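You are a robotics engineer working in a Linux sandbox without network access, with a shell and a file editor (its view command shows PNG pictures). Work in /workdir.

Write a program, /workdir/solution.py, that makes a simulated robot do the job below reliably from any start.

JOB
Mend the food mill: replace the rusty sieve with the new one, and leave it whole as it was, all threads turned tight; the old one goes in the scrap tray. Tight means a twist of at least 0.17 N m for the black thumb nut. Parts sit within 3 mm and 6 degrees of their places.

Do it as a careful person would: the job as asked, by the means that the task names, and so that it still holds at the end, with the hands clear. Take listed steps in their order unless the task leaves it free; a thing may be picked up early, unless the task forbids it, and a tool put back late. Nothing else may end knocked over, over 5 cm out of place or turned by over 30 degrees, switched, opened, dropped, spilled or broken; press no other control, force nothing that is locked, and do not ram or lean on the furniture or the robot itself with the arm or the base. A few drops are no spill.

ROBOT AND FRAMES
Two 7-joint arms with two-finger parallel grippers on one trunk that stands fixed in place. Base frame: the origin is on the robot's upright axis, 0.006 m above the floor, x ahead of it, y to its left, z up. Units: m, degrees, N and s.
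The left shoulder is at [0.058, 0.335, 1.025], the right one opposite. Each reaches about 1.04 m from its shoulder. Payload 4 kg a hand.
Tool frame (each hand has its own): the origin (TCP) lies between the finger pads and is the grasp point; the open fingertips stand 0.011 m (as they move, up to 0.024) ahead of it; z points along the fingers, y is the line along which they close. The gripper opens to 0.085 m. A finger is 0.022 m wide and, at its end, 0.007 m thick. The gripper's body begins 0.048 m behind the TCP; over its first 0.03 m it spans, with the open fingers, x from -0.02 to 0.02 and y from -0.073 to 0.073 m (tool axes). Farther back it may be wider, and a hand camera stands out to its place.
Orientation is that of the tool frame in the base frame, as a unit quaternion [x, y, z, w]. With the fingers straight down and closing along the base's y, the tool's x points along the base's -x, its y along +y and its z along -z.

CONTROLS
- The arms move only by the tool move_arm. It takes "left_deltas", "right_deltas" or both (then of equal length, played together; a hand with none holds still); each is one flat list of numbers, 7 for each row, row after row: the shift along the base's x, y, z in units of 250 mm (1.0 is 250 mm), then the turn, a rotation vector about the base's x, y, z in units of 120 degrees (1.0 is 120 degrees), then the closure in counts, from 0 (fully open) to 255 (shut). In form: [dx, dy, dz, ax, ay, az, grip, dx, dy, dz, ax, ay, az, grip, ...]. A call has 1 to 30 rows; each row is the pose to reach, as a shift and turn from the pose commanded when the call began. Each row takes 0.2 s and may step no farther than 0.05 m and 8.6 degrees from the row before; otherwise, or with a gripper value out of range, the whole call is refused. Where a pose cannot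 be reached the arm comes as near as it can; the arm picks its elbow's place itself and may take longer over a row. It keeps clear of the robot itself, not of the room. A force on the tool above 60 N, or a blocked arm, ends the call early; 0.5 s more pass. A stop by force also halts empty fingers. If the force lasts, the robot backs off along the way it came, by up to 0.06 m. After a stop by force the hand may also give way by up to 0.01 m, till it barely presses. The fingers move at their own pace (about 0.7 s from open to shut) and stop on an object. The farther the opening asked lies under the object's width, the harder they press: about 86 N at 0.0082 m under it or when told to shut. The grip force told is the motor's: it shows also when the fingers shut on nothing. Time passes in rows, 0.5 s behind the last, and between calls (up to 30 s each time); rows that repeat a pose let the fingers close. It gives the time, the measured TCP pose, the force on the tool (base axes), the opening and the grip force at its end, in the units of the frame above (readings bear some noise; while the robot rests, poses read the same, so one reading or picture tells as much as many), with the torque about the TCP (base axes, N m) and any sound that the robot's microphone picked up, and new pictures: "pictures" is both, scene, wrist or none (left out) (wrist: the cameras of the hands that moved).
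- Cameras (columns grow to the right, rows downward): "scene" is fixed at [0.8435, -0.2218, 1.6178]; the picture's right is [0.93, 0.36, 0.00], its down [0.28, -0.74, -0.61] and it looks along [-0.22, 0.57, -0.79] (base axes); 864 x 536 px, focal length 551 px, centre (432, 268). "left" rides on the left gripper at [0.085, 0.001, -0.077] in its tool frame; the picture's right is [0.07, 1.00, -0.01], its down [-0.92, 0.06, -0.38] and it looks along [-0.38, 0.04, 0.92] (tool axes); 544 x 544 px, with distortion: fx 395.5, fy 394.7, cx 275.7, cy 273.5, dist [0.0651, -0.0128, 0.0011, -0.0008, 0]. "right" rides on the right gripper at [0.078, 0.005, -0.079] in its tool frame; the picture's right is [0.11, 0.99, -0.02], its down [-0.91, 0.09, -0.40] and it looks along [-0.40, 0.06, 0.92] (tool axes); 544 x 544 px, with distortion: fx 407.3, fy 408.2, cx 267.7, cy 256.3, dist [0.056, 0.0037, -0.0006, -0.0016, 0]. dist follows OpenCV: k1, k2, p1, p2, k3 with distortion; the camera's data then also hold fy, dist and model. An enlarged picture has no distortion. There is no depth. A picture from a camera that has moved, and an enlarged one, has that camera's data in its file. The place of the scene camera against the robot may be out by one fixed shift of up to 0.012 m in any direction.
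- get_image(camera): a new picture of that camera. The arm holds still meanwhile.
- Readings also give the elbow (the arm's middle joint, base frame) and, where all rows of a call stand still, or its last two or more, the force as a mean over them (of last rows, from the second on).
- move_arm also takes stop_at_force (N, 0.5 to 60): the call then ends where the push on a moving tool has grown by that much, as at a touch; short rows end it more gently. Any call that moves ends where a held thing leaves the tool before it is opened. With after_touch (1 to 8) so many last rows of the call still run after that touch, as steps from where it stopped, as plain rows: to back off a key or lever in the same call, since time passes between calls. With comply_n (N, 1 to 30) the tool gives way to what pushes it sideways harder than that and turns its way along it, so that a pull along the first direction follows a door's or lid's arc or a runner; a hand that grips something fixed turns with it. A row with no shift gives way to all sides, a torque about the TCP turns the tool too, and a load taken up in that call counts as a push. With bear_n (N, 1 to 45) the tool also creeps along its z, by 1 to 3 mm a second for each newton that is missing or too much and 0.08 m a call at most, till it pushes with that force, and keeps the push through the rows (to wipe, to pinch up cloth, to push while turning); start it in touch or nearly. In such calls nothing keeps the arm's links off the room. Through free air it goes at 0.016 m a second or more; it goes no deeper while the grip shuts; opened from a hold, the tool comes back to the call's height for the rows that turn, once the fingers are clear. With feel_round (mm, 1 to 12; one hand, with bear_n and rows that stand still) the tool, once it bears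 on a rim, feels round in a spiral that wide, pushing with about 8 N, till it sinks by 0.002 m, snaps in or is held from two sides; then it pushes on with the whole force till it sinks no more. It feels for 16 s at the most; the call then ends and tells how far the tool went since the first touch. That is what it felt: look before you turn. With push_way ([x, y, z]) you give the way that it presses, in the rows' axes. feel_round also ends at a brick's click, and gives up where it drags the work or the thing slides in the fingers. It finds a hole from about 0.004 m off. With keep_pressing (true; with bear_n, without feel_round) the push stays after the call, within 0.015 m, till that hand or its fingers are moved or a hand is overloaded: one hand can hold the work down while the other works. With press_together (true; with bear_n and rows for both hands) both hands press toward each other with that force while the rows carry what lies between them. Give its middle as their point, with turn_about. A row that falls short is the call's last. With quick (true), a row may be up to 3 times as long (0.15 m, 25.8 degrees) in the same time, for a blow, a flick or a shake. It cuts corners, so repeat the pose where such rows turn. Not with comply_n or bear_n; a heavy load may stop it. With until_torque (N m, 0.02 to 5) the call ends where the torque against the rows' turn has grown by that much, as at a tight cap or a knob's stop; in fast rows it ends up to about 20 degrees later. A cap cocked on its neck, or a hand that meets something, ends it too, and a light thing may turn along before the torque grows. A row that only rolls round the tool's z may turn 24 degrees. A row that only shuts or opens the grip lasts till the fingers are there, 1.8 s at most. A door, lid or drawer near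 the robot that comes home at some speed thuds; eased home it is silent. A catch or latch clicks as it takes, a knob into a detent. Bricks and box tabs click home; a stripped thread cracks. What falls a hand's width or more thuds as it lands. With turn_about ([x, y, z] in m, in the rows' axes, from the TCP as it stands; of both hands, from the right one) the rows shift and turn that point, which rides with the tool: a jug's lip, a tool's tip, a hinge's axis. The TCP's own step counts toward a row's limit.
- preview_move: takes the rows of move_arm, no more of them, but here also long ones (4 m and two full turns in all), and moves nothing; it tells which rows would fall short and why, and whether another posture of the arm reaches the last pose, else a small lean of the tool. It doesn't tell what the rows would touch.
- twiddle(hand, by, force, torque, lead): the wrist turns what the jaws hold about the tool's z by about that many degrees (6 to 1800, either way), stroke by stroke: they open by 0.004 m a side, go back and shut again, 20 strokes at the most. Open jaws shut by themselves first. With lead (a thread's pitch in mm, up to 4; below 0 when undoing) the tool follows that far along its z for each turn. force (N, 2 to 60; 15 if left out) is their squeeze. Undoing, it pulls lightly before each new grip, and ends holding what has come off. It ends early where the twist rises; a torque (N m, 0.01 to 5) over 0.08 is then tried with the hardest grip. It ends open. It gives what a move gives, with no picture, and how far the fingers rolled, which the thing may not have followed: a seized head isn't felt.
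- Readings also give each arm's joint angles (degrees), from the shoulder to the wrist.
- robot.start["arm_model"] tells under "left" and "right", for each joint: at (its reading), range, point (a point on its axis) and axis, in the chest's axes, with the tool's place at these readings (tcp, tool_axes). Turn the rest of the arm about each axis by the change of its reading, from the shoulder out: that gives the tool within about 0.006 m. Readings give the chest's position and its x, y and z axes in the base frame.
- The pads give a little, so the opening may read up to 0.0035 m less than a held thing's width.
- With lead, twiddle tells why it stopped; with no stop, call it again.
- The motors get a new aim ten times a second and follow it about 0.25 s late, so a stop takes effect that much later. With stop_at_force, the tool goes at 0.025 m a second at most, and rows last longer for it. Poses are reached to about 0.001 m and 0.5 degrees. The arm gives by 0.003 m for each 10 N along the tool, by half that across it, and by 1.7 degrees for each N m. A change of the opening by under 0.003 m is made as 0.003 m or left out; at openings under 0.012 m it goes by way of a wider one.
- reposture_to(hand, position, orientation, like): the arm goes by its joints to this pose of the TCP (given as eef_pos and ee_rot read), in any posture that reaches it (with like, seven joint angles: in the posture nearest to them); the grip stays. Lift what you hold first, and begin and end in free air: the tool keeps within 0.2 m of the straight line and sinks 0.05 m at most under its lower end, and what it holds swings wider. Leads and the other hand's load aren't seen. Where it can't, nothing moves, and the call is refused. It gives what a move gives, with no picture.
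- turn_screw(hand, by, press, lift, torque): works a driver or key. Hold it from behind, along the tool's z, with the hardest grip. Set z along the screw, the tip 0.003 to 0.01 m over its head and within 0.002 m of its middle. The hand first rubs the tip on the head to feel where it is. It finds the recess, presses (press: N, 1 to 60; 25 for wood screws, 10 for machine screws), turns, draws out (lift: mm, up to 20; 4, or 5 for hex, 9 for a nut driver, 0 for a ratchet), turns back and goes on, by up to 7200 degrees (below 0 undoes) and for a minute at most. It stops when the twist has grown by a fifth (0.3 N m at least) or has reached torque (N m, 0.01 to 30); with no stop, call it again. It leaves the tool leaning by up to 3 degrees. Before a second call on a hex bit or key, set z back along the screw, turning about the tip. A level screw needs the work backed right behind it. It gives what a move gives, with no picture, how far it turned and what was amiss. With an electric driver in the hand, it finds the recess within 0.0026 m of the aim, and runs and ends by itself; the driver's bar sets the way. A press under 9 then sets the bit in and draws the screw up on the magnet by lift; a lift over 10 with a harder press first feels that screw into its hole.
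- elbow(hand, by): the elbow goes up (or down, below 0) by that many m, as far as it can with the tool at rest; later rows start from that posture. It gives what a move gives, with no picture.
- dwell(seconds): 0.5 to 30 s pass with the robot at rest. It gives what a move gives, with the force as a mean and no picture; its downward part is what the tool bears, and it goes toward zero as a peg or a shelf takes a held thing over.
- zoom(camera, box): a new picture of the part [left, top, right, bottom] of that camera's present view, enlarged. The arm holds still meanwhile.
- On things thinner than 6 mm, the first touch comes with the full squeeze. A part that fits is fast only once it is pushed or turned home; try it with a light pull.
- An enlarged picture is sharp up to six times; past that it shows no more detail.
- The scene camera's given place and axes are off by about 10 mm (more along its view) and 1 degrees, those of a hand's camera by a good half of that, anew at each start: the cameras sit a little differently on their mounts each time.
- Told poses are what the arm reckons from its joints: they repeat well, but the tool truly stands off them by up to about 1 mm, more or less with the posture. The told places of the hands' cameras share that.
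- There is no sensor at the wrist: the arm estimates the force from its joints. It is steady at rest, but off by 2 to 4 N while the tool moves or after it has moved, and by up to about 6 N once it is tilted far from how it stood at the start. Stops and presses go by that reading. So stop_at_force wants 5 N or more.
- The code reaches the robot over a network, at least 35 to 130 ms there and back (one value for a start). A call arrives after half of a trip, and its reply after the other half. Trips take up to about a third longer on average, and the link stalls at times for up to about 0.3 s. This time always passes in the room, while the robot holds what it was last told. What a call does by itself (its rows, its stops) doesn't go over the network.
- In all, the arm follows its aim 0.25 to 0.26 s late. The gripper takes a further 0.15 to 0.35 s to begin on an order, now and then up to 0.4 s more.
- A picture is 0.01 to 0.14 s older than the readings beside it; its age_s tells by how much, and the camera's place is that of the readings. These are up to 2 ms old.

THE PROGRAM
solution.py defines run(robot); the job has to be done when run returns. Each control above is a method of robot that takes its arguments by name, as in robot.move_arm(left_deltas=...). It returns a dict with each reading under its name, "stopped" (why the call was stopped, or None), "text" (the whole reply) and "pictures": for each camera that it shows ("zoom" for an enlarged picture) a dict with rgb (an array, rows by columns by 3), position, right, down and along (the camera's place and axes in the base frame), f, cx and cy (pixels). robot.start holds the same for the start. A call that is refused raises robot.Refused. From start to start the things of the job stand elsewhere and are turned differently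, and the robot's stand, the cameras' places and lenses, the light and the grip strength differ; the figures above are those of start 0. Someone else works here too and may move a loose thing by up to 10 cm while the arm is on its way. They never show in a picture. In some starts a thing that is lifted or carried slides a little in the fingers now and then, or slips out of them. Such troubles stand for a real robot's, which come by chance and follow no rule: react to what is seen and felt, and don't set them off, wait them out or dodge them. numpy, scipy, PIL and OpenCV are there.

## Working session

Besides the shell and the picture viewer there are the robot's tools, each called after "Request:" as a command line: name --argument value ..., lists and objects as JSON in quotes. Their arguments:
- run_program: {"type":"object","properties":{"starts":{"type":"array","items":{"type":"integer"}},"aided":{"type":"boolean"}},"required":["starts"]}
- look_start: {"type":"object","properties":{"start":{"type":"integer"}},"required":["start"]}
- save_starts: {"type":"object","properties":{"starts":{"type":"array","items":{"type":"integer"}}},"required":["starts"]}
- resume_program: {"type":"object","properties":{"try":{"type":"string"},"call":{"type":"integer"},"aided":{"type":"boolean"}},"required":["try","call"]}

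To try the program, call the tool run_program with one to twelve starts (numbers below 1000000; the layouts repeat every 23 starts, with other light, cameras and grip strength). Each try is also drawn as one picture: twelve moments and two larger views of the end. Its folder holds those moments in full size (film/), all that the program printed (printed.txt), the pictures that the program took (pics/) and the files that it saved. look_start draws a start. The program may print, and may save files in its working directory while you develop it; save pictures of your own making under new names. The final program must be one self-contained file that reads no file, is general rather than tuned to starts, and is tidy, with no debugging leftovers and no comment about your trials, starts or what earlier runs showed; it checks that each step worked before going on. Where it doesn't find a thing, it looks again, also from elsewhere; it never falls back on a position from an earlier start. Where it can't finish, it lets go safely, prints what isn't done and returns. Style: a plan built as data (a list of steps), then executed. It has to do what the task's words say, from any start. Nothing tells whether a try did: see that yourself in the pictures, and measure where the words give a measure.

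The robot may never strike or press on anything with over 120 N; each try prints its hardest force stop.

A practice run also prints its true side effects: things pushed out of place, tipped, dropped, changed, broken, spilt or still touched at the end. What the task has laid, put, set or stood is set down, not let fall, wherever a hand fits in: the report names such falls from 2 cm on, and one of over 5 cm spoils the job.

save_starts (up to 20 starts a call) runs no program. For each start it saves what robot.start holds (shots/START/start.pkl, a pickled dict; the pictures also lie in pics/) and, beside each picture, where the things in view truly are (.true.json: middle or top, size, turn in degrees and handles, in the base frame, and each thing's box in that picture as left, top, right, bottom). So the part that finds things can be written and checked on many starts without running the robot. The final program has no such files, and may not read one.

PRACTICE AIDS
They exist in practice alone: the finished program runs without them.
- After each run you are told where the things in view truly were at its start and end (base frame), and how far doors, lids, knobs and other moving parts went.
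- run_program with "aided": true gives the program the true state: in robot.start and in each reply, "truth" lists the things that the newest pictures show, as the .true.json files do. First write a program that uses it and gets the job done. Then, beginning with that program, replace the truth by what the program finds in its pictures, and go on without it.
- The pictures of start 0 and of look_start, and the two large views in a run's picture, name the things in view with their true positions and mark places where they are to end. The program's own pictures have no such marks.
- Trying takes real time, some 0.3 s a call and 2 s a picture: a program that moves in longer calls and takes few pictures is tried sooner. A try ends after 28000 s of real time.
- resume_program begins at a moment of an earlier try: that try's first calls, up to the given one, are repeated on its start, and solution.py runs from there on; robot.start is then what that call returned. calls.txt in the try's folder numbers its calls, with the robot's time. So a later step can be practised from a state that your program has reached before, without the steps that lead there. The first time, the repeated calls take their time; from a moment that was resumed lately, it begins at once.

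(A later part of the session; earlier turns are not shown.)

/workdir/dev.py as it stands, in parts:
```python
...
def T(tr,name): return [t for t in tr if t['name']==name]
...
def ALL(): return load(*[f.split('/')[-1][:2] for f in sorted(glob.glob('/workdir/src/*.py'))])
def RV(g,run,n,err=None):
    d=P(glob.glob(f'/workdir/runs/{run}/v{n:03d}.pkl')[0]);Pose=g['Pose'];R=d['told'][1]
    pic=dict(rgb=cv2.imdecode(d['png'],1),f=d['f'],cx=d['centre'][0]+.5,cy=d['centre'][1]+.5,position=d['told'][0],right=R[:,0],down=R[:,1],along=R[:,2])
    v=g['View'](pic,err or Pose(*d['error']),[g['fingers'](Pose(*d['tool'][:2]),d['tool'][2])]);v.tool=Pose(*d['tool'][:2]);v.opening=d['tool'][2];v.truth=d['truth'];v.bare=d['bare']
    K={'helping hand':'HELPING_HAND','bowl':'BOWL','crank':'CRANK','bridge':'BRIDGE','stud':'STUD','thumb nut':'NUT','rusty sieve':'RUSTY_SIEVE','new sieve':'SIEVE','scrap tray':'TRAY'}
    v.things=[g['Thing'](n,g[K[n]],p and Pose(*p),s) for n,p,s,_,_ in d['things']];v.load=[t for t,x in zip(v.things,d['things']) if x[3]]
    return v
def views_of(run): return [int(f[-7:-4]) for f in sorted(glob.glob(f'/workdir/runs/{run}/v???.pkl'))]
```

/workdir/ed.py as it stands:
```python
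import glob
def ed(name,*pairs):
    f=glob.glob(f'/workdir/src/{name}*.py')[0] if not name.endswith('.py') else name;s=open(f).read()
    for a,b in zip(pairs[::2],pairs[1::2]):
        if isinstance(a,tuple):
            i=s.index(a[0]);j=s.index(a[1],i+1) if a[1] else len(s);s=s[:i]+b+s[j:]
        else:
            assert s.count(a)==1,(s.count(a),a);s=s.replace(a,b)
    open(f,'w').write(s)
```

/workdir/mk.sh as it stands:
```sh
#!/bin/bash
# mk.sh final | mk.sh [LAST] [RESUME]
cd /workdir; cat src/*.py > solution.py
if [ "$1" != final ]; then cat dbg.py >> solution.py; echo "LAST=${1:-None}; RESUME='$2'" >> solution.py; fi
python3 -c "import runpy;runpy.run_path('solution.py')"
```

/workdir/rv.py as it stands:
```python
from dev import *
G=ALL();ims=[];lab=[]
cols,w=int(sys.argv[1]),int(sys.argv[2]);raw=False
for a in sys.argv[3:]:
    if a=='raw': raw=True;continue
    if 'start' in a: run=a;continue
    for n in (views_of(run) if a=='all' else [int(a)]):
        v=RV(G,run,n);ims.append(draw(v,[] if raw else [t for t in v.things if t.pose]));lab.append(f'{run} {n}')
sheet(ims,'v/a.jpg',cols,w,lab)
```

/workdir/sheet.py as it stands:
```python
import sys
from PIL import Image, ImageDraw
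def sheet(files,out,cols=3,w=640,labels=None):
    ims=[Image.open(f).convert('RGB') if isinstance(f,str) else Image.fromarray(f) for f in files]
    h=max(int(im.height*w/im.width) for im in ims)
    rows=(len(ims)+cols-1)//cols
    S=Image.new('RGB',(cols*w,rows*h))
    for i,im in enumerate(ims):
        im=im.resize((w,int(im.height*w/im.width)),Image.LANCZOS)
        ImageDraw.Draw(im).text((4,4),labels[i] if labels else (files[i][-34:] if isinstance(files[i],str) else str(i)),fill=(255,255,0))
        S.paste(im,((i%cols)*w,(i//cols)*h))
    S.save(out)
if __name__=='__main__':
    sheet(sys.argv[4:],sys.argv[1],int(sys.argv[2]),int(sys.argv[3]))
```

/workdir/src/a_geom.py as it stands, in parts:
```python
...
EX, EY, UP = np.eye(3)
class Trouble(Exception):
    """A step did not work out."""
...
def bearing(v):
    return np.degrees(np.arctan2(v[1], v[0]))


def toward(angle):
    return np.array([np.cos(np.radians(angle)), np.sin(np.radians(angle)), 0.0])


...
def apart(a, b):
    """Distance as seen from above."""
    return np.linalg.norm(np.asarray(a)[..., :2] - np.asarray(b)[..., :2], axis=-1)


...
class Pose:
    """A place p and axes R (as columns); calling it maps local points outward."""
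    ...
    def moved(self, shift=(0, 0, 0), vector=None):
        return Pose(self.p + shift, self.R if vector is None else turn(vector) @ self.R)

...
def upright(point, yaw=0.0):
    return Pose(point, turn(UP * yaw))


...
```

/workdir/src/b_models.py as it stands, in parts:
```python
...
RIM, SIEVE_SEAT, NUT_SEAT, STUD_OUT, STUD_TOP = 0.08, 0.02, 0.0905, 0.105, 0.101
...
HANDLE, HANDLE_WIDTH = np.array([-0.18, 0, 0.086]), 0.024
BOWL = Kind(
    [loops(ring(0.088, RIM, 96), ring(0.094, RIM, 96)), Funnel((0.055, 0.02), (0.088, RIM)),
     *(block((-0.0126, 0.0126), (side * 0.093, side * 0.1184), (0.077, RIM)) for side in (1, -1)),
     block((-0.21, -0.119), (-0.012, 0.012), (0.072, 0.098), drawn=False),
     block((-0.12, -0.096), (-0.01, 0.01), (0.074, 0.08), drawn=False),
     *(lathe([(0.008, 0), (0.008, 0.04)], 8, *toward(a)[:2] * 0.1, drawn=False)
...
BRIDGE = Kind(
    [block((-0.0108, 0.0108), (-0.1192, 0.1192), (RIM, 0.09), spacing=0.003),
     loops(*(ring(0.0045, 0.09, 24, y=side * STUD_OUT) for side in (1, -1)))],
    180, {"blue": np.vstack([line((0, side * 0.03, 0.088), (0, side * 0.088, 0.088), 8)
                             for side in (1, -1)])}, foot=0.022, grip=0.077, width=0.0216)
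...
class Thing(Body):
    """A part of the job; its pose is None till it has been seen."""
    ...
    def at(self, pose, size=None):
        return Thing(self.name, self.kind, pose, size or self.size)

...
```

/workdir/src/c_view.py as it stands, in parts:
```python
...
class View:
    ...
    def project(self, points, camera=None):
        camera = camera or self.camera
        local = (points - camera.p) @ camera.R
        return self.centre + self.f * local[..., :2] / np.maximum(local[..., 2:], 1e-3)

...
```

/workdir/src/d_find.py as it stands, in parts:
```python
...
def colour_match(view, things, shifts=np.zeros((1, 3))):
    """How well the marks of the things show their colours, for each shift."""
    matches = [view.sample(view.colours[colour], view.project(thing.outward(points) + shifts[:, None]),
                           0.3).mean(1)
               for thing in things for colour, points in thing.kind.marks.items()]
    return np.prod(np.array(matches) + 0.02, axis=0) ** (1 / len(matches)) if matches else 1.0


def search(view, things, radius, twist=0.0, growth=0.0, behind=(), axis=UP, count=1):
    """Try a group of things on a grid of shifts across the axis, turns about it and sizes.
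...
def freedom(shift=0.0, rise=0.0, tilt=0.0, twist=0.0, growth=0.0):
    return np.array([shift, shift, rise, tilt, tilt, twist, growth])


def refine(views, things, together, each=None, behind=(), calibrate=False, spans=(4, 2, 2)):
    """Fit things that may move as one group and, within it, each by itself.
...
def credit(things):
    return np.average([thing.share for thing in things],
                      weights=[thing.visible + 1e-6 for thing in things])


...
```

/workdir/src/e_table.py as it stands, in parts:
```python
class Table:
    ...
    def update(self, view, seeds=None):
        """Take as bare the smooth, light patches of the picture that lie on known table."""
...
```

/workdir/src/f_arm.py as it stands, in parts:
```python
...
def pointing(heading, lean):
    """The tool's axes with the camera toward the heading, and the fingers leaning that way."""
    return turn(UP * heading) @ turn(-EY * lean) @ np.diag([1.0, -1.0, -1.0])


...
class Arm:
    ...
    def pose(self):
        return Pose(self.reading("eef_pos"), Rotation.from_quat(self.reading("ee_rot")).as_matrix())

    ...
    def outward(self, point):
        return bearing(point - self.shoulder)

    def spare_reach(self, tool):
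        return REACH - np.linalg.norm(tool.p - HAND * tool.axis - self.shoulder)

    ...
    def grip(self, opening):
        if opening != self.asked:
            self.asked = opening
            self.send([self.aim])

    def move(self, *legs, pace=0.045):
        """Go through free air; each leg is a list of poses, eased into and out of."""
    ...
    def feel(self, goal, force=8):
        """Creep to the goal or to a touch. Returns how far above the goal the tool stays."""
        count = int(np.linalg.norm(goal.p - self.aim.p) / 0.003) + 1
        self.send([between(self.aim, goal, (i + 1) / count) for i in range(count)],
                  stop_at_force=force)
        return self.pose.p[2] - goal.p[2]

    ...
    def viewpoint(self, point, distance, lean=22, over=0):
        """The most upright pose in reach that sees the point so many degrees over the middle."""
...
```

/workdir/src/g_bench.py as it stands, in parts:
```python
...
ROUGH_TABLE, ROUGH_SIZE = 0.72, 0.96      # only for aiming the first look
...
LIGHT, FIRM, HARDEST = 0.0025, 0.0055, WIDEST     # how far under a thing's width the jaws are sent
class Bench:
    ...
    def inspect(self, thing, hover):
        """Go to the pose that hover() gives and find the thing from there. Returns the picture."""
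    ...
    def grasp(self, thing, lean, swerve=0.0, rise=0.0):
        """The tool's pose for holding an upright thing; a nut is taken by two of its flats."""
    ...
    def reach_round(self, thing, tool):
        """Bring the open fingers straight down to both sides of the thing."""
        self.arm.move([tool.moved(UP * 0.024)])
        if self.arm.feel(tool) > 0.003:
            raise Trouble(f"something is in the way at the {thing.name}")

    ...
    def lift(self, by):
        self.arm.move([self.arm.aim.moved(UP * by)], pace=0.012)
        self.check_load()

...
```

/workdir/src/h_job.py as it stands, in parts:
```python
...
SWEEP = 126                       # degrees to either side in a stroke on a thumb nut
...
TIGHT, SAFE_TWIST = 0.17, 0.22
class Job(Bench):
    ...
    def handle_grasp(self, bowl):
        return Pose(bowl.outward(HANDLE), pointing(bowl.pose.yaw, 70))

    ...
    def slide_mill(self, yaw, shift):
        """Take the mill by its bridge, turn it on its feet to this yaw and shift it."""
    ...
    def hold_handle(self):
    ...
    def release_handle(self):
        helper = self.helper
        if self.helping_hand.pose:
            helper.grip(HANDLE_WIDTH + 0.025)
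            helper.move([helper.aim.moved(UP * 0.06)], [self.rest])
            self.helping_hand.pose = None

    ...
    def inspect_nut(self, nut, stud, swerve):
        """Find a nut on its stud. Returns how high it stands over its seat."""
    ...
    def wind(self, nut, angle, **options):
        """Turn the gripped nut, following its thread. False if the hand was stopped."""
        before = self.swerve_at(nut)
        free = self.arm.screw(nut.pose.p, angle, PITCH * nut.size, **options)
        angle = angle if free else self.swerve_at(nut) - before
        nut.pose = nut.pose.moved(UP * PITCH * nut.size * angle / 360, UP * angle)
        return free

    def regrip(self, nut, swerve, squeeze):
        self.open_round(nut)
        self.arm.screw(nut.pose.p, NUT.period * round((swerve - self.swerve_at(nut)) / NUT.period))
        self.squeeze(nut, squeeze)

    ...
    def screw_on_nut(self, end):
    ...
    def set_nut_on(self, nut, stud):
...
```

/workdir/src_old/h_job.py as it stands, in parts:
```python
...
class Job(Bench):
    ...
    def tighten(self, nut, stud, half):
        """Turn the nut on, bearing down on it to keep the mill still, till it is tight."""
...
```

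```bash
cd /workdir && python3 - <<'E'
from ed import ed
ed('h_',
'TIGHT, SAFE_TWIST = 0.17, 0.22','SEAT_TWIST, TIGHT_TWIST = 0.27, 0.26      # to feel the seat; to be sure of the 0.17 N m asked',
('    def turn_handle_to_robot','    def turn_mill_back'),
'''    def spare_reach_at(self, bowl):
        """How easily one hand gets to the handle of this bowl, and the other over both nuts."""
        over_nuts = [Pose(bowl.outward((0, side * STUD_OUT, 0.15)), pointing(0, 0)) for side in (1, -1)]
        return min(self.helper.spare_reach(self.handle_grasp(bowl)), *map(self.arm.spare_reach, over_nuts))

    def turn_handle_to_robot(self):
        yaw = bearing(self.bowl.pose.p)
        spare = self.spare_reach_at(self.bowl.at(upright(self.bowl.pose.p, yaw)))
        self.slide_mill(yaw, toward(yaw) * np.clip(spare - 0.01, -0.1, 0))

''',
('    def hold_handle','        if helper.feel(tool)'),
'''    def hold_handle(self):
        helper, bowl, width = self.helper, self.bowl, HANDLE_WIDTH * self.bowl.size
        self.release_handle()
        if self.spare_reach_at(bowl) < 0:
            self.turn_handle_to_robot()
        helper.grip(width + 0.025)
        for rise in (0.08, 0.035):
            self.inspect(bowl, lambda: self.arm.viewpoint(bowl.pose(UP * RIM), 0.28))
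            tool = self.helping_hand.pose = self.handle_grasp(bowl)
            helper.move([tool.moved(UP * 0.08)], [tool.moved(UP * rise)])
''',
'helper.aim.moved(UP * 0.06)], [self.rest]','helper.aim.moved(UP * 0.08)], [self.rest]',
('    def screw_on_nut','    def set_nut_on'),
'''    def screw_on_nut(self, end):
        nut, stud = self.nuts[end], self.studs[end]
        if nut in self.mill:
            self.inspect_nut(nut, stud, SWEEP - 18)
            self.reach_round(nut, self.grasp(nut, 0, SWEEP - 18))
        else:
            self.set_nut_on(nut, stud)
            self.wind(nut, -2 * SWEEP)
            for _ in range(FREE_STROKES - 1):
                self.regrip(nut, SWEEP, FIRM)
                self.wind(nut, -2 * SWEEP)
        self.tighten(nut)
        self.lift(0.03)
        if self.inspect_nut(nut, stud, 0) > 0.0015:
            raise Trouble("the thumb nut sticks above its seat")

''',
'FREE_TURNS = 4   ','FREE_STROKES = 6 ',
'    def twist_let_go',
'''    def tighten(self, nut):
        """Turn the nut down till its seat is felt, and on till it withstands enough twist."""
        for _ in range(12):
            self.regrip(nut, SWEEP, HARDEST)
            if not self.wind(nut, -2 * SWEEP, pace=12, until_torque=SEAT_TWIST):
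                self.wind(nut, -7, pace=2)
                if self.twist_let_go(nut) > TIGHT_TWIST:
                    return
        raise Trouble("the thumb nut does not come tight")

    def twist_let_go''',
)
E
grep -n "crank_turn" src/*; ./mk.sh None && echo ok
```

```text
src/h_job.py:79:        self.crank_turn = wrap(self.crank.pose.yaw - self.bowl.pose.yaw)
ok
```

Request:
run_program --starts '[5,17,1,22]' --aided true

```text
start 5: the program ran to its end; ended at 782 s after 328 calls; force stops 0; side effects: none; picture: runs/027_start5/film.png
truly, at the start (base frame, m): food mill bowl middle [0.564, 0.65, 0.768], turned -60.0 degrees; new sieve middle [0.854, 0.436, 0.732], turned -70.0 degrees; mill paddle middle [0.591, 0.603, 0.781], turned -60.0 degrees; blue mill bridge middle [0.591, 0.603, 0.8], turned -60.0 degrees; black thumb nut middle [0.506, 0.555, 0.815], turned 169.0 degrees; black thumb nut middle [0.676, 0.652, 0.815], turned -113.0 degrees; mill crank middle [0.605, 0.579, 0.826], turned -60.0 degrees; rusty sieve middle [0.591, 0.603, 0.751], turned -60.0 degrees; scrap top [0.905, 0.285, 0.725], turned -40.0 degrees; tablecloth clip middle [0.703, -0.053, 0.743], turned 42.0 degrees
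truly, at the end (base frame, m): food mill bowl middle [0.564, 0.649, 0.768], turned -60.0 degrees; new sieve middle [0.591, 0.603, 0.751], turned -156.0 degrees; mill paddle middle [0.591, 0.603, 0.781], turned -60.0 degrees; blue mill bridge middle [0.591, 0.603, 0.8], turned -60.0 degrees; black thumb nut middle [0.506, 0.553, 0.814], turned -20.0 degrees; black thumb nut middle [0.676, 0.652, 0.814], turned 12.0 degrees; mill crank middle [0.605, 0.579, 0.826], turned -60.0 degrees; rusty sieve middle [0.912, 0.286, 0.736], turned 14.0 degrees; scrap top [0.905, 0.285, 0.725], turned -40.0 degrees

start 17: the program ran to its end; ended at 862 s after 352 calls; force stops 0; side effects: fm bowl is still touched; picture: runs/027_start17/film.png
truly, at the start (base frame, m): food mill bowl middle [0.702, -0.395, 0.766], turned -126.0 degrees; new sieve middle [0.359, -0.778, 0.729], turned -70.0 degrees; mill paddle middle [0.669, -0.442, 0.781], turned -126.0 degrees; blue mill bridge middle [0.669, -0.442, 0.801], turned -126.0 degrees; black thumb nut middle [0.584, -0.38, 0.817], turned -126.0 degrees; black thumb nut middle [0.753, -0.503, 0.817], turned -31.0 degrees; mill crank middle [0.651, -0.466, 0.829], turned -126.0 degrees; rusty sieve middle [0.669, -0.442, 0.749], turned -126.0 degrees; scrap top [0.459, -0.569, 0.721], turned -125.0 degrees; scrap tray middle [0.459, -0.569, 0.728], turned -125.0 degrees
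truly, at the end (base frame, m): food mill bowl middle [0.62, -0.407, 0.766], turned -35.0 degrees; new sieve middle [0.665, -0.44, 0.749], turned -25.0 degrees; mill paddle middle [0.665, -0.44, 0.781], turned -35.0 degrees; blue mill bridge middle [0.666, -0.44, 0.801], turned -35.0 degrees; black thumb nut middle [0.607, -0.525, 0.816], turned 178.0 degrees; black thumb nut middle [0.693, -0.264, 0.73], turned -65.0 degrees; mill crank middle [0.69, -0.457, 0.829], turned -35.0 degrees; rusty sieve middle [0.462, -0.57, 0.733], turned -51.0 degrees; scrap top [0.459, -0.569, 0.721], turned -125.0 degrees; scrap tray middle [0.459, -0.569, 0.728], turned -125.0 degrees
Trouble: the arm was stopped: stopped in row 11 (right hand): the held thing left the tool; the commanded pose is now the measured one
Trouble: the thumb nut is not to be seen
Trouble: the thumb nut is not to be seen
Trouble: the thumb nut is not to be seen
Trouble: the thumb nut is not to be seen
Not done: screw the first thumb nut tight; let go of the handle again; turn the mill back as it stood; stand clear

start 1: the program ran to its end; ended at 40 s after 20 calls; force stops 0; side effects: none; picture: runs/027_start1/film.png
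truly, at the start (base frame, m): food mill bowl middle [0.547, 0.594, 0.761], turned -48.0 degrees; new sieve middle [0.675, 0.381, 0.725], turned -42.0 degrees; mill paddle middle [0.583, 0.553, 0.775], turned -48.0 degrees; blue mill bridge middle [0.583, 0.553, 0.795], turned -48.0 degrees; black thumb nut middle [0.508, 0.486, 0.811], turned -171.0 degrees; black thumb nut middle [0.658, 0.62, 0.81], turned -76.0 degrees; mill crank middle [0.603, 0.532, 0.821], turned -48.0 degrees; rusty sieve middle [0.583, 0.553, 0.744], turned -48.0 degrees; scrap top [0.834, 0.31, 0.717], turned -55.0 degrees; tablecloth clip middle [0.68, -0.032, 0.735], turned 50.0 degrees
truly, at the end (base frame, m): food mill bowl middle [0.547, 0.594, 0.761], turned -48.0 degrees; new sieve middle [0.675, 0.381, 0.725], turned -42.0 degrees; mill paddle middle [0.583, 0.553, 0.775], turned -48.0 degrees; blue mill bridge middle [0.583, 0.553, 0.795], turned -48.0 degrees; black thumb nut middle [0.508, 0.486, 0.811], turned -171.0 degrees; black thumb nut middle [0.658, 0.62, 0.81], turned -76.0 degrees; mill crank middle [0.603, 0.532, 0.821], turned -48.0 degrees; rusty sieve middle [0.583, 0.553, 0.744], turned -48.0 degrees; scrap top [0.834, 0.31, 0.717], turned -55.0 degrees
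Trouble: the mill does not show clearly
Trouble: the mill does not show clearly
Trouble: the mill does not show clearly
Trouble: the mill does not show clearly
Trouble: the mill does not show clearly
Not done: find the mill; turn the mill's handle to the robot; find the new sieve and the scrap tray; hold the mill by its handle; take off the first thumb nut; take off the second thumb nut; let go of the handle; lift out the crank, bridge and paddle; put the rusty sieve in the scrap tray; lay the new sieve in the bowl; put back the crank, bridge and paddle; hold the mill by its handle again; screw the second thumb nut tight; screw the first thumb nut tight; let go of the handle again; turn the mill back as it stood; stand clear

start 22: the program ran to its end; ended at 745 s after 310 calls; force stops 0; side effects: none; picture: runs/027_start22/film.png
truly, at the start (base frame, m): food mill bowl middle [0.519, 0.638, 0.763], turned -56.0 degrees; new sieve middle [0.608, 0.393, 0.725], turned -70.0 degrees; mill paddle middle [0.551, 0.59, 0.777], turned -56.0 degrees; blue mill bridge middle [0.551, 0.591, 0.797], turned -56.0 degrees; black thumb nut middle [0.465, 0.532, 0.812], turned -56.0 degrees; black thumb nut middle [0.638, 0.649, 0.814], turned 46.0 degrees; mill crank middle [0.568, 0.566, 0.825], turned -56.0 degrees; rusty sieve middle [0.551, 0.591, 0.745], turned -56.0 degrees; scrap top [0.807, 0.363, 0.717], turned -29.0 degrees; tablecloth clip middle [0.645, -0.016, 0.735], turned 51.0 degrees
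truly, at the end (base frame, m): food mill bowl middle [0.516, 0.64, 0.763], turned -54.0 degrees; new sieve middle [0.55, 0.594, 0.745], turned -148.0 degrees; mill paddle middle [0.55, 0.593, 0.777], turned -51.0 degrees; blue mill bridge middle [0.55, 0.592, 0.797], turned -54.0 degrees; black thumb nut middle [0.465, 0.532, 0.812], turned 103.0 degrees; black thumb nut middle [0.635, 0.654, 0.812], turned -132.0 degrees; mill crank middle [0.569, 0.57, 0.825], turned -51.0 degrees; rusty sieve middle [0.809, 0.365, 0.729], turned 20.0 degrees; scrap top [0.807, 0.363, 0.717], turned -29.0 degrees
```

```bash
cd /workdir && for r in 5 22 17; do echo == $r; grep -E "twist|nut height|!!|TROUBLE|END" runs/027_start$r/log.txt | cut -c1-130 | head -30; done; head -30 runs/027_start1/log.txt | cut -c1-160
```

```text
== 5
35 90   nut height 0.43 (520.5 672.8 805.8) off stud (0.1 0.0 0.4) [([0.66, 0.535, 0.815], -86.0), ([0.52, 0.673, 0.815], -8.0)]
87 218   nut height 0.23 (660.0 534.1 805.6) off stud (0.3 0.1 0.2) [([0.659, 0.535, 0.815], -86.0), ([0.361, 0.792, 0.73], -140.0
237 571     !! move_arm stopped in row 13 (left hand): the torque grew by the amount asked; the commanded pose is now the measured
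239 574   twist 0.00 z 0.5
246 598     !! move_arm stopped in row 18 (left hand): the torque grew by the amount asked; the commanded pose is now the measured
248 600   twist 0.47 z -0.8
251 604   nut height 0.03 (660.1 533.5 805.4) off stud (0.1 -0.1 0.0) [([0.659, 0.533, 0.814], 84.0), ([0.361, 0.792, 0.73], -140.
289 703     !! move_arm stopped in row 6 (left hand): the torque grew by the amount asked; the commanded pose is now the measured 
291 706   twist 0.01 z 0.7
302 736     !! move_arm stopped in row 5 (left hand): the torque grew by the amount asked; the commanded pose is now the measured 
304 739   twist 0.25 z -0.9
307 743     !! move_arm stopped in row 2 (left hand): the torque grew by the amount asked; the commanded pose is now the measured 
309 745   twist 0.49 z -0.9
312 751   nut height -1.44 (522.3 672.5 803.9) off stud (-0.1 0.2 -1.4) [([0.659, 0.531, 0.814], 83.0), ([0.522, 0.673, 0.814], 11
328 782 END real 1642
== 22
35 92   nut height 1.02 (479.0 666.4 803.9) off stud (0.3 0.1 1.0) [([0.628, 0.518, 0.812], 45.0), ([0.48, 0.666, 0.814], 147.0)]
87 224   nut height -0.77 (627.0 518.7 802.1) off stud (-0.1 -0.0 -0.8) [([0.627, 0.518, 0.812], 45.0), ([0.282, 0.661, 0.723], 42
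236 583     !! move_arm stopped in row 20 (left hand): the torque grew by the amount asked; the commanded pose is now the measured
238 586   twist 0.39 z -0.8
241 590   nut height -1.30 (625.8 517.2 801.5) off stud (-0.0 0.4 -1.3) [([0.627, 0.517, 0.812], -158.0), ([0.282, 0.661, 0.723], 
275 677     !! move_arm stopped in row 6 (left hand): the torque grew by the amount asked; the commanded pose is now the measured 
277 679   twist 0.02 z 1.3
284 698     !! move_arm stopped in row 15 (left hand): the torque grew by the amount asked; the commanded pose is now the measured
286 700   twist 0.26 z 0.0
289 706     !! move_arm stopped in row 2 (left hand): the torque grew by the amount asked; the commanded pose is now the measured 
291 709   twist 0.48 z -0.0
294 714   nut height 0.12 (476.6 664.8 803.0) off stud (-0.1 0.0 0.1) [([0.625, 0.517, 0.812], -158.0), ([0.477, 0.665, 0.812], -3
310 744 END real 1311
== 17
41 109   nut height 0.72 (728.4 -354.7 807.1) off stud (0.3 -0.2 0.7) [([0.61, -0.527, 0.817], -34.0), ([0.728, -0.355, 0.817], 61
93 252   nut height 0.46 (610.0 -526.8 806.8) off stud (-0.2 0.1 0.5) [([0.61, -0.527, 0.817], -35.0), ([0.728, -0.212, 0.727], -8
255 650     !! move_arm stopped in row 12 (right hand): the torque grew by the amount asked; the commanded pose is now the measure
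257 652   twist 0.28 z -0.8
260 655   nut height -0.01 (608.2 -526.0 806.4) off stud (0.0 0.1 -0.0) [([0.608, -0.526, 0.816], 178.0), ([0.728, -0.212, 0.727],
266 670     !! move_arm heard: thud | stopped in row 11 (right hand): the held thing left the tool; the commanded pose is now the 
266 670 TROUBLE the arm was stopped: stopped in row 11 (right hand): the held thing left the tool; the commanded pose is now the m
288 714 TROUBLE the thumb nut is not to be seen
309 762 TROUBLE the thumb nut is not to be seen
330 810 TROUBLE the thumb nut is not to be seen
351 859 TROUBLE the thumb nut is not to be seen
352 862 END real 1767
0 0 STEP 0 find the mill real 0
2 9     repo (-0.6 0.0 0.4) r p(218.8 -41.0 1025.4) e(0.0 0.0 0.0) r0.0 F[2, 1, 0] Tz0.12 w85.1 g0 j[63, 4, 2, 106, 0, 69, 1]
3 17     repo (-0.4 -0.3 -0.3) l p(530.6 560.6 1076.8) e(0.0 0.0 0.0) r0.0 F[0, 0, 1] Tz0.25 w85.1 g0 j[-24, 14, 3, 89, -1, 56, 0]
4 17   view
4 17 TROUBLE the mill does not show clearly
4 17 STEP 0 find the mill real 14
6 22     repo (-0.4 0.0 0.3) r p(219.0 -41.0 1025.3) e(0.0 0.0 0.0) r0.0 F[2, 1, 0] Tz0.21 w85.1 g0 j[63, 4, 2, 106, 0, 69, 1]
7 23     repo (-0.4 -0.3 -0.2) l p(530.6 560.6 1076.9) e(0.0 0.0 0.0) r0.0 F[0, 0, 1] Tz0.25 w85.1 g0 j[-24, 14, 3, 89, -1, 56, 0]
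8 23   view
8 23 TROUBLE the mill does not show clearly
8 23 STEP 0 find the mill real 22
10 28     repo (-0.4 0.0 0.3) r p(219.0 -41.0 1025.3) e(0.0 0.0 0.0) r0.0 F[1, 1, 0] Tz0.21 w85.1 g0 j[63, 4, 2, 106, 0, 69, 1]
11 29     repo (-0.4 -0.3 -0.2) l p(530.6 560.6 1076.9) e(0.0 0.0 0.0) r0.0 F[0, 0, 1] Tz0.26 w85.1 g0 j[-24, 14, 3, 89, -1, 56, 0]
12 29   view
12 29 TROUBLE the mill does not show clearly
12 29 STEP 0 find the mill real 31
14 34     repo (-0.4 0.0 0.3) r p(219.0 -41.0 1025.3) e(0.0 0.0 0.0) r0.0 F[2, 1, 0] Tz0.21 w85.1 g0 j[63, 4, 2, 106, 0, 69, 1]
15 34     repo (-0.4 -0.3 -0.2) l p(530.6 560.6 1076.9) e(0.0 0.0 0.0) r0.0 F[0, 0, 1] Tz0.26 w85.1 g0 j[-24, 14, 3, 89, -1, 56, 0]
16 34   view
16 34 TROUBLE the mill does not show clearly
16 34 STEP 0 find the mill real 39
18 39     repo (-0.4 0.0 0.3) r p(219.0 -41.0 1025.3) e(0.0 0.0 0.0) r0.0 F[2, 1, 0] Tz0.20 w85.1 g0 j[63, 4, 2, 106, 0, 69, 1]
19 40     repo (-0.4 -0.3 -0.2) l p(530.6 560.6 1076.9) e(0.0 0.0 0.0) r0.0 F[0, 0, 1] Tz0.25 w85.1 g0 j[-24, 14, 3, 89, -1, 56, 0]
20 40   view
20 40 TROUBLE the mill does not show clearly
20 40 END real 47
```

View /workdir/runs/027_start17/film.png

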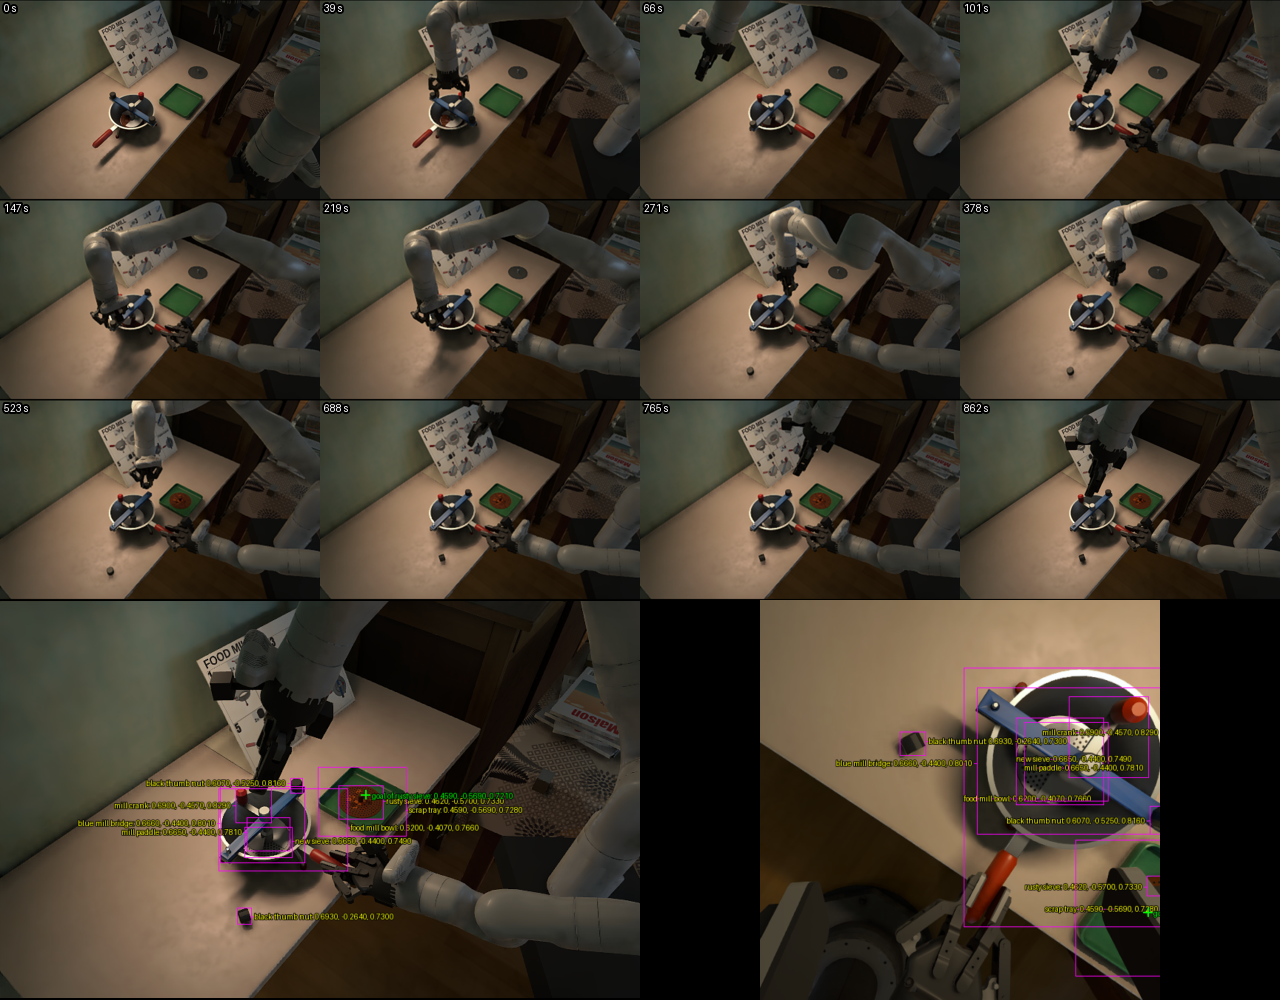

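```bash
cd /workdir && grep -A22 "STEP 13" runs/027_start17/log.txt | head -26 | cut -c1-170; python3 - <<'E'
from dev import *
G=ALL();ims=[];lab=[]
for n in views_of('027_start17'):
    if 260<n<290:
        v=RV(G,'027_start17',n)
        for t in T(v.truth,'black thumb nut'):
            if t['centre'][2]<0.78:
                u=v.project(np.array(t['centre'])).round().astype(int);print(n,{k:t[k] for k in t if k not in('name','box')})
                im=np.pad(v.rgb,((60,60),(60,60),(0,0)))[u[1]+60-30:u[1]+90,u[0]+30:u[0]+90] if n>266 else np.pad(v.rgb,((80,80),(80,80),(0,0)))[u[1]:u[1]+160,u[0]:u[0]+160]
                if im.size: ims.append((255*(cv2.resize(im,(300,300),interpolation=cv2.INTER_CUBIC)/255.)**0.5).astype(np.uint8));lab.append(str(n))
sheet(ims[:4],'v/a.jpg',4,300,lab[:4])
E
```

```text
260 655 STEP 13 screw the first thumb nut tight real 1294
261 661     move 15 r p(728.1 -211.0 773.0) e(-0.1 0.8 -0.5) r1.1 F[-2, 1, 2] Tz-0.04 w36.0 g0 j[-4, 75, -54, 43, 52, 78, -20]
262 661   view
262 661   seen thumb nut (727.9 -211.9 716.3) yaw -63.8 tilt 0.2 size 0.993 share 0.71 err(-0.1 0.1 -0.7) true yaw -82.0 tilt 0
263 663     move 2 r p(727.1 -211.5 767.2) e(-0.8 0.4 -0.3) r1.1 F[-3, 0, 2] Tz-0.10 w36.0 g0 j[-4, 75, -53, 44, 52, 78, -21]
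264 665     feel 9 r p(727.5 -211.2 743.0) e(-0.4 0.7 -0.5) r1.1 F[-3, 2, 0] Tz-0.04 w36.0 g0 j[-4, 77, -52, 44, 53, 76, -21]
265 667     grip 1 r p(727.5 -211.2 743.2) e(-0.4 0.7 -0.3) r1.1 F[-3, 2, 0] Tz-0.04 w25.7 g56 j[-4, 77, -52, 44, 53, 76, -21]
265 667   held thumb nut (0.3 0.6 23.4) [-0.001  0.003 -1.   ]
266 670     !! move_arm heard: thud | stopped in row 11 (right hand): the held thing left the tool; the commanded pose is now the measured one
266 670     move 21 r p(728.8 -253.7 854.7) e(0.0 0.0 0.0) r0.0 F[-3, 2, 2] Tz-0.02 w20.1 g0 j[-8, 70, -60, 41, 54, 87, 16]
266 670 TROUBLE the arm was stopped: stopped in row 11 (right hand): the held thing left the tool; the commanded pose is now the measured one
267 671     grip 1 r p(728.9 -253.5 854.6) e(0.1 0.2 -0.1) r0.2 F[-2, 2, 2] Tz-0.02 w30.7 g0 j[-8, 70, -59, 41, 54, 87, 16]
268 672     move 4 r p(729.5 -253.8 885.1) e(0.7 -0.1 0.4) r0.2 F[-4, 3, 3] Tz-0.08 w30.7 g0 j[-7, 68, -59, 38, 53, 90, 17]
268 672 STEP 13 screw the first thumb nut tight real 1327
269 674     grip 1 r p(729.5 -253.9 885.1) e(0.7 -0.2 0.4) r0.2 F[-4, 3, 3] Tz-0.08 w36.9 g0 j[-7, 68, -59, 38, 53, 90, 17]
270 676     move 6 r p(728.1 -211.5 773.1) e(0.2 0.4 -0.4) r0.3 F[-3, 0, 2] Tz-0.06 w36.9 g0 j[-4, 75, -53, 43, 52, 79, -21]
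271 676   view
271 676   NOT SIGHTED thumb nut
272 678     grip 1 r p(728.0 -211.5 773.7) e(0.1 0.4 0.2) r0.3 F[-3, 0, 2] Tz-0.06 w85.3 g0 j[-4, 75, -53, 43, 52, 79, -21]
273 681     move 8 r p(733.0 -194.1 1051.6) e(0.4 -0.9 0.4) r0.4 F[0, 1, 2] Tz-0.06 w85.3 g0 j[-11, 49, -62, 54, 51, 76, -26]
274 681   view
274 681   NOT SIGHTED thumb nut
275 684     move 7 r p(829.2 -421.0 1049.6) e(0.2 -0.9 -0.6) r0.3 F[-2, -1, 1] Tz-0.02 w85.3 g0 j[-20, 56, -56, 36, 53, 73, -18]
276 684   view
276 684   NOT SIGHTED thumb nut
277 688     move 8 r p(573.7 -579.7 1051.2) e(0.1 -0.3 0.0) r0.3 F[-2, 4, 1] Tz-0.05 w85.3 g0 j[-63, 34, -64, 82, 43, 63, -32]
262 {'centre': [0.728, -0.212, 0.727], 'size': [0.026, 0.026, 0.02], 'yaw': -82.0, 'tilt': 0, 'foot_top_z': [0.717, 0.737]}
271 {'centre': [0.693, -0.264, 0.73], 'size': [0.026, 0.026, 0.02], 'yaw': -65.0, 'tilt': 90, 'foot_top_z': [0.715, 0.744]}
274 {'centre': [0.693, -0.264, 0.73], 'size': [0.026, 0.026, 0.02], 'yaw': -65.0, 'tilt': 90, 'foot_top_z': [0.715, 0.744]}
276 {'centre': [0.693, -0.264, 0.73], 'size': [0.026, 0.026, 0.02], 'yaw': -65.0, 'tilt': 90, 'foot_top_z': [0.715, 0.744]}
278 {'centre': [0.693, -0.264, 0.73], 'size': [0.026, 0.026, 0.02], 'yaw': -65.0, 'tilt': 90, 'foot_top_z': [0.715, 0.744]}
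280 {'centre': [0.693, -0.264, 0.73], 'size': [0.026, 0.026, 0.02], 'yaw': -65.0, 'tilt': 90, 'foot_top_z': [0.715, 0.744]}
282 {'centre': [0.693, -0.264, 0.73], 'size': [0.026, 0.026, 0.02], 'yaw': -65.0, 'tilt': 90, 'foot_top_z': [0.715, 0.744]}
284 {'centre': [0.693, -0.264, 0.73], 'size': [0.026, 0.026, 0.02], 'yaw': -65.0, 'tilt': 90, 'foot_top_z': [0.715, 0.744]}
286 {'centre': [0.693, -0.264, 0.73], 'size': [0.026, 0.026, 0.02], 'yaw': -65.0, 'tilt': 90, 'foot_top_z': [0.715, 0.744]}
288 {'centre': [0.693, -0.264, 0.73], 'size': [0.026, 0.026, 0.02], 'yaw': -65.0, 'tilt': 90, 'foot_top_z': [0.715, 0.744]}
```

View /workdir/v/a.jpg

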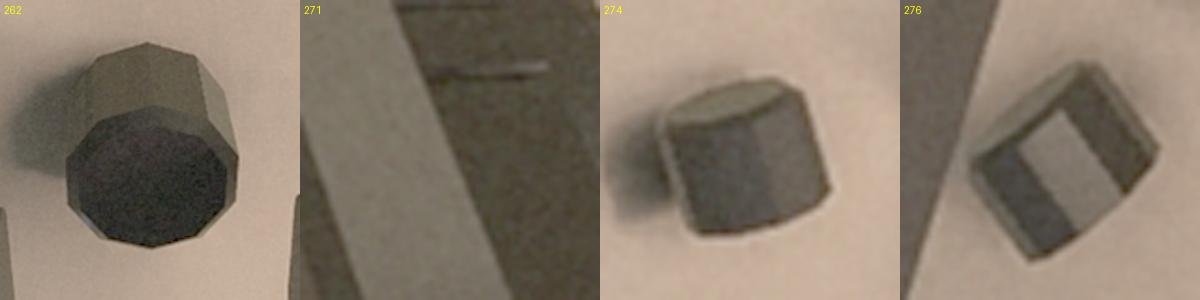

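```bash
cd /workdir && cat > t19.py <<'E'
from dev import *
G=ALL();globals().update(G)
import time
for f in sorted(glob.glob('runs/02[0-9]_start*/v00[34].pkl')):
    run=f.split('/')[1]
    if run.split('_')[1] in globals().setdefault('done',set()): continue
    done.add(run.split('_')[1])
    v=RV(G,run,int(f[-7:-4]));b=T(v.truth,'blue mill bridge')[0]
    rough=upright((b['centre'][0]+.02,b['centre'][1]-.01,ROUGH_TABLE),b['yaw']+4)
    group=[Thing('bowl',BOWL,rough,ROUGH_SIZE),Thing('bridge',BRIDGE,rough,ROUGH_SIZE)]
    o=[]
    for g in search(v,group,0.16,40,0.12,count=3):
        c=colour_match(v,g);r=refine([v],g,freedom(0.003,twist=3,growth=0.02));r2=refine([v],r,freedom(0.003,0.01,1,2,0.03))
        o.append('c%.2f s%.2f s2%.2f sz%.3f d%.0f'%(c[0],credit(r),credit(r2),r[0].size,1000*apart(r[0].pose.p,b['centre'])))
    print(run,' | '.join(o))
E
OMP_NUM_THREADS=1 python3 t19.py; python3 rv.py 2 500 raw 027_start1 4
```

```text
022_start1 c0.94 s0.72 s20.73 sz0.920 d5 | c0.43 s0.12 s20.12 sz0.977 d48 | c0.52 s0.16 s20.18 sz0.692 d32
022_start18 c0.97 s0.75 s20.74 sz0.931 d11 | c0.37 s0.12 s20.12 sz0.955 d101 | c0.40 s0.16 s20.15 sz0.664 d37
022_start2 c1.02 s0.74 s20.73 sz0.952 d3 | c0.25 s0.19 s20.17 sz0.873 d115 | c0.32 s0.14 s20.13 sz1.145 d96
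022_start3 c0.79 s0.74 s20.74 sz0.952 d8 | c0.25 s0.19 s20.20 sz0.898 d113 | c0.46 s0.13 s20.14 sz0.769 d29
022_start4 c0.75 s0.72 s20.71 sz0.970 d1 | c0.30 s0.18 s20.17 sz0.912 d119 | c0.43 s0.23 s20.25 sz0.945 d44
022_start5 c1.01 s0.69 s20.68 sz0.928 d2 | c0.40 s0.20 s20.19 sz0.872 d116 | c0.50 s0.16 s20.16 sz0.664 d39
025_start17 c0.98 s0.71 s20.70 sz1.001 d10 | c0.47 s0.07 s20.07 sz0.833 d87 | c0.36 s0.22 s20.22 sz1.135 d142
027_start22 c0.92 s0.74 s20.74 sz1.001 d4 | c0.27 s0.20 s20.21 sz0.975 d81 | c0.39 s0.13 s20.13 sz0.669 d39
```

View /workdir/v/a.jpg

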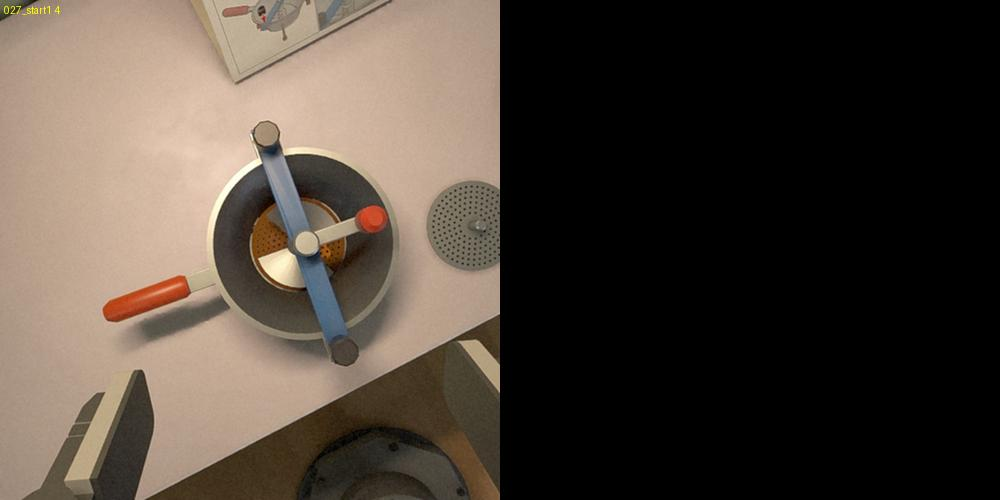

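```bash
cd /workdir && sed -i 's#runs/02\[0-9\]_start\*/#runs/027_start1/#' t19.py && OMP_NUM_THREADS=1 python3 t19.py; for r in 5 22 17; do python3 - <<E
import re,numpy as np
J={'l':[],'r':[]}
for l in open('runs/027_start$r/log.txt'):
    m=re.search(r' ([lr]) p\(.* j(\[.*\])',l)
    if m: J[m[1]].append(eval(m[2]))
for k in J: print($r,k,np.min(J[k],0),np.max(J[k],0))
E
done; grep -E "STEP" runs/027_start22/log.txt | cut -c1-90;  sed -n '/STEP 7/,/STEP 12/p' runs/027_start22/log.txt | grep -E "seen|held|STEP" | grep -v stud | cut -c1-130
```

```text
027_start1 c0.93 s0.72 s20.72 sz0.920 d5 | c0.43 s0.10 s20.11 sz1.023 d51 | c0.49 s0.15 s20.21 sz0.660 d33
5 l [ -64   15  -65   17  -65    5 -101] [ 14  80  78 120  57  90 152]
5 r [ 53   5  -5  56 -12  -5 -62] [ 93  88  62 106   1  70   1]
22 l [-70  10 -67  61 -68   0 -98] [ 21  70  84 130  58  91 162]
22 r [ 63   4   2  66 -44 -14 -18] [ 96  82  49 106   0  70   5]
17 l [ 50   5  -1  82 -11 -16 -66] [ 97  86  63 106   0  70   1]
17 r [ -87   16  -75   26  -54   -6 -141] [ 15  77  64 129  66  90 108]
0 0 STEP 0 find the mill real 0
10 39 STEP 1 turn the mill's handle to the robot real 31
20 60 STEP 2 find the new sieve and the scrap tray real 64
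23 66 STEP 3 hold the mill by its handle real 71
32 86 STEP 4 take off the first thumb nut real 89
85 219 STEP 5 take off the second thumb nut real 390
137 357 STEP 6 let go of the handle real 660
139 363 STEP 7 lift out the crank, bridge and paddle real 663
152 390 STEP 8 put the rusty sieve in the scrap tray real 687
166 420 STEP 9 lay the new sieve in the bowl real 708
177 440 STEP 10 put back the crank, bridge and paddle real 724
189 464 STEP 11 hold the mill by its handle again real 744
197 478 STEP 12 screw the second thumb nut tight real 754
241 590 STEP 13 screw the first thumb nut tight real 991
294 714 STEP 14 let go of the handle again real 1270
296 721 STEP 15 turn the mill back as it stood real 1275
306 739 STEP 16 stand clear real 1308
139 363 STEP 7 lift out the crank, bridge and paddle real 663
142 367   seen bowl (552.2 591.2 712.2) yaw 45.1 tilt 0.0 size 1.002 share 0.82
142 367   seen bridge (551.6 591.0 712.0) yaw 45.3 tilt 0.0 size 1.002 share 0.85 err(-0.4 -0.0 0.2) true yaw 45.0 tilt 0
142 367   seen crank (551.6 591.8 712.2) yaw 47.7 tilt 0.3 size 1.002 share 0.88 err(0.3 0.1 0.1) true yaw 48.0 tilt 0
145 376   held crank (-4.7 -0.1 26.0) [ 0.348 -0.002 -0.938]
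145 376   held bridge (-11.8 0.5 43.3) [ 0.344 -0.004 -0.939]
148 384   seen crank (500.2 913.4 708.5) yaw 72.8 tilt 1.0 size 1.002 share 0.78 err(-1.0 0.5 0.8) true yaw 73.0 tilt 0
148 384   seen bridge (500.4 912.7 708.0) yaw 70.5 tilt 1.0 size 1.002 share 0.59 err(-2.1 -0.7 1.2) true yaw 70.0 tilt 0
148 384   held crank (-4.5 -0.7 25.9) [ 0.347  0.01  -0.938]
148 384   held bridge (-11.7 -0.3 43.5) [ 0.345  0.009 -0.939]
152 390 STEP 8 put the rusty sieve in the scrap tray real 687
154 395   seen scrap tray (806.9 365.0 709.1) yaw -29.4 tilt 0.0 size 1.037 share 0.88
157 401   seen bowl (552.2 591.4 712.2) yaw 45.0 tilt 0.0 size 1.002 share 0.74
157 401   seen rusty sieve (550.3 591.0 732.2) yaw 100.9 tilt 0.0 size 1.002 share 0.76 err(-0.7 -0.0 -0.8) true yaw 45.0 tilt 0
160 407   held rusty sieve (-4.7 -0.2 26.0) [ 0.346  0.002 -0.938]
162 413   seen rusty sieve (778.2 364.0 772.2) yaw 75.9 tilt 0.2 size 1.002 share 0.34 err(-0.9 0.9 -0.8) true yaw 20.0 tilt 0
162 413   held rusty sieve (-4.1 -0.7 26.2) [ 0.347  0.007 -0.938]
162 413   seen scrap tray (807.5 365.6 709.1) yaw -29.7 tilt 0.0 size 1.037 share 0.75
166 420 STEP 9 lay the new sieve in the bowl real 708
168 422   seen new sieve (607.1 393.5 712.2) yaw 0.0 tilt 0.0 size 1.002 share 0.79 err(-0.9 0.5 -0.8) true yaw -70.0 tilt 0
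171 428   held new sieve (-4.9 0.1 26.8) [ 0.343 -0.001 -0.939]
173 432   seen new sieve (553.2 591.6 832.1) yaw 21.3 tilt 0.1 size 1.002 share 0.42 err(-0.8 -0.4 -0.8) true yaw -48.0 tilt 0
173 432   held new sieve (-4.6 0.3 26.8) [ 0.341 -0.004 -0.94 ]
173 432   seen bowl (552.0 591.5 712.2) yaw 45.3 tilt 0.0 size 1.002 share 0.71
177 440 STEP 10 put back the crank, bridge and paddle real 724
180 444   seen crank (502.6 912.4 690.5) yaw 72.8 tilt 0.4 size 1.002 share 0.87 err(-0.3 0.4 1.6) true yaw 73.0 tilt 0
180 444   seen bridge (502.9 912.0 690.0) yaw 70.3 tilt 0.5 size 1.002 share 0.56 err(-1.1 -0.6 2.2) true yaw 70.0 tilt 0
183 451   held crank (-4.3 -0.8 26.1) [ 0.34  -0.001 -0.941]
183 451   held bridge (-11.0 -0.4 43.8) [ 0.337 -0.002 -0.941]
185 455   seen crank (568.9 610.3 787.0) yaw 47.9 tilt 1.3 size 1.002 share 0.87 err(-0.6 0.5 0.7) true yaw 48.0 tilt 1
185 455   seen bridge (569.1 610.0 786.1) yaw 45.3 tilt 1.3 size 1.002 share 0.69 err(-1.3 0.0 1.3) true yaw 45.0 tilt 1
185 455   held crank (-4.4 -0.7 26.3) [ 0.35   0.016 -0.937]
185 455   held bridge (-11.4 -0.6 44.4) [ 0.348  0.016 -0.937]
185 455   seen bowl (551.6 591.6 712.2) yaw 45.2 tilt 0.0 size 1.002 share 0.95
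189 464 STEP 11 hold the mill by its handle again real 744
192 466   seen bowl (551.7 591.6 712.2) yaw 45.2 tilt 0.0 size 1.002 share 0.87
192 466   seen bridge (552.1 592.1 712.2) yaw 45.0 tilt 0.0 size 1.002 share 0.76 err(-1.9 1.1 0.3) true yaw 45.0 tilt 0
194 470   seen bowl (551.8 591.5 712.2) yaw 45.1 tilt 0.0 size 1.002 share 0.87
194 470   seen bridge (552.4 592.1 712.2) yaw 45.0 tilt 0.0 size 1.002 share 0.76 err(-1.6 1.1 0.3) true yaw 45.0 tilt 0
197 478 STEP 12 screw the second thumb nut tight real 754
```

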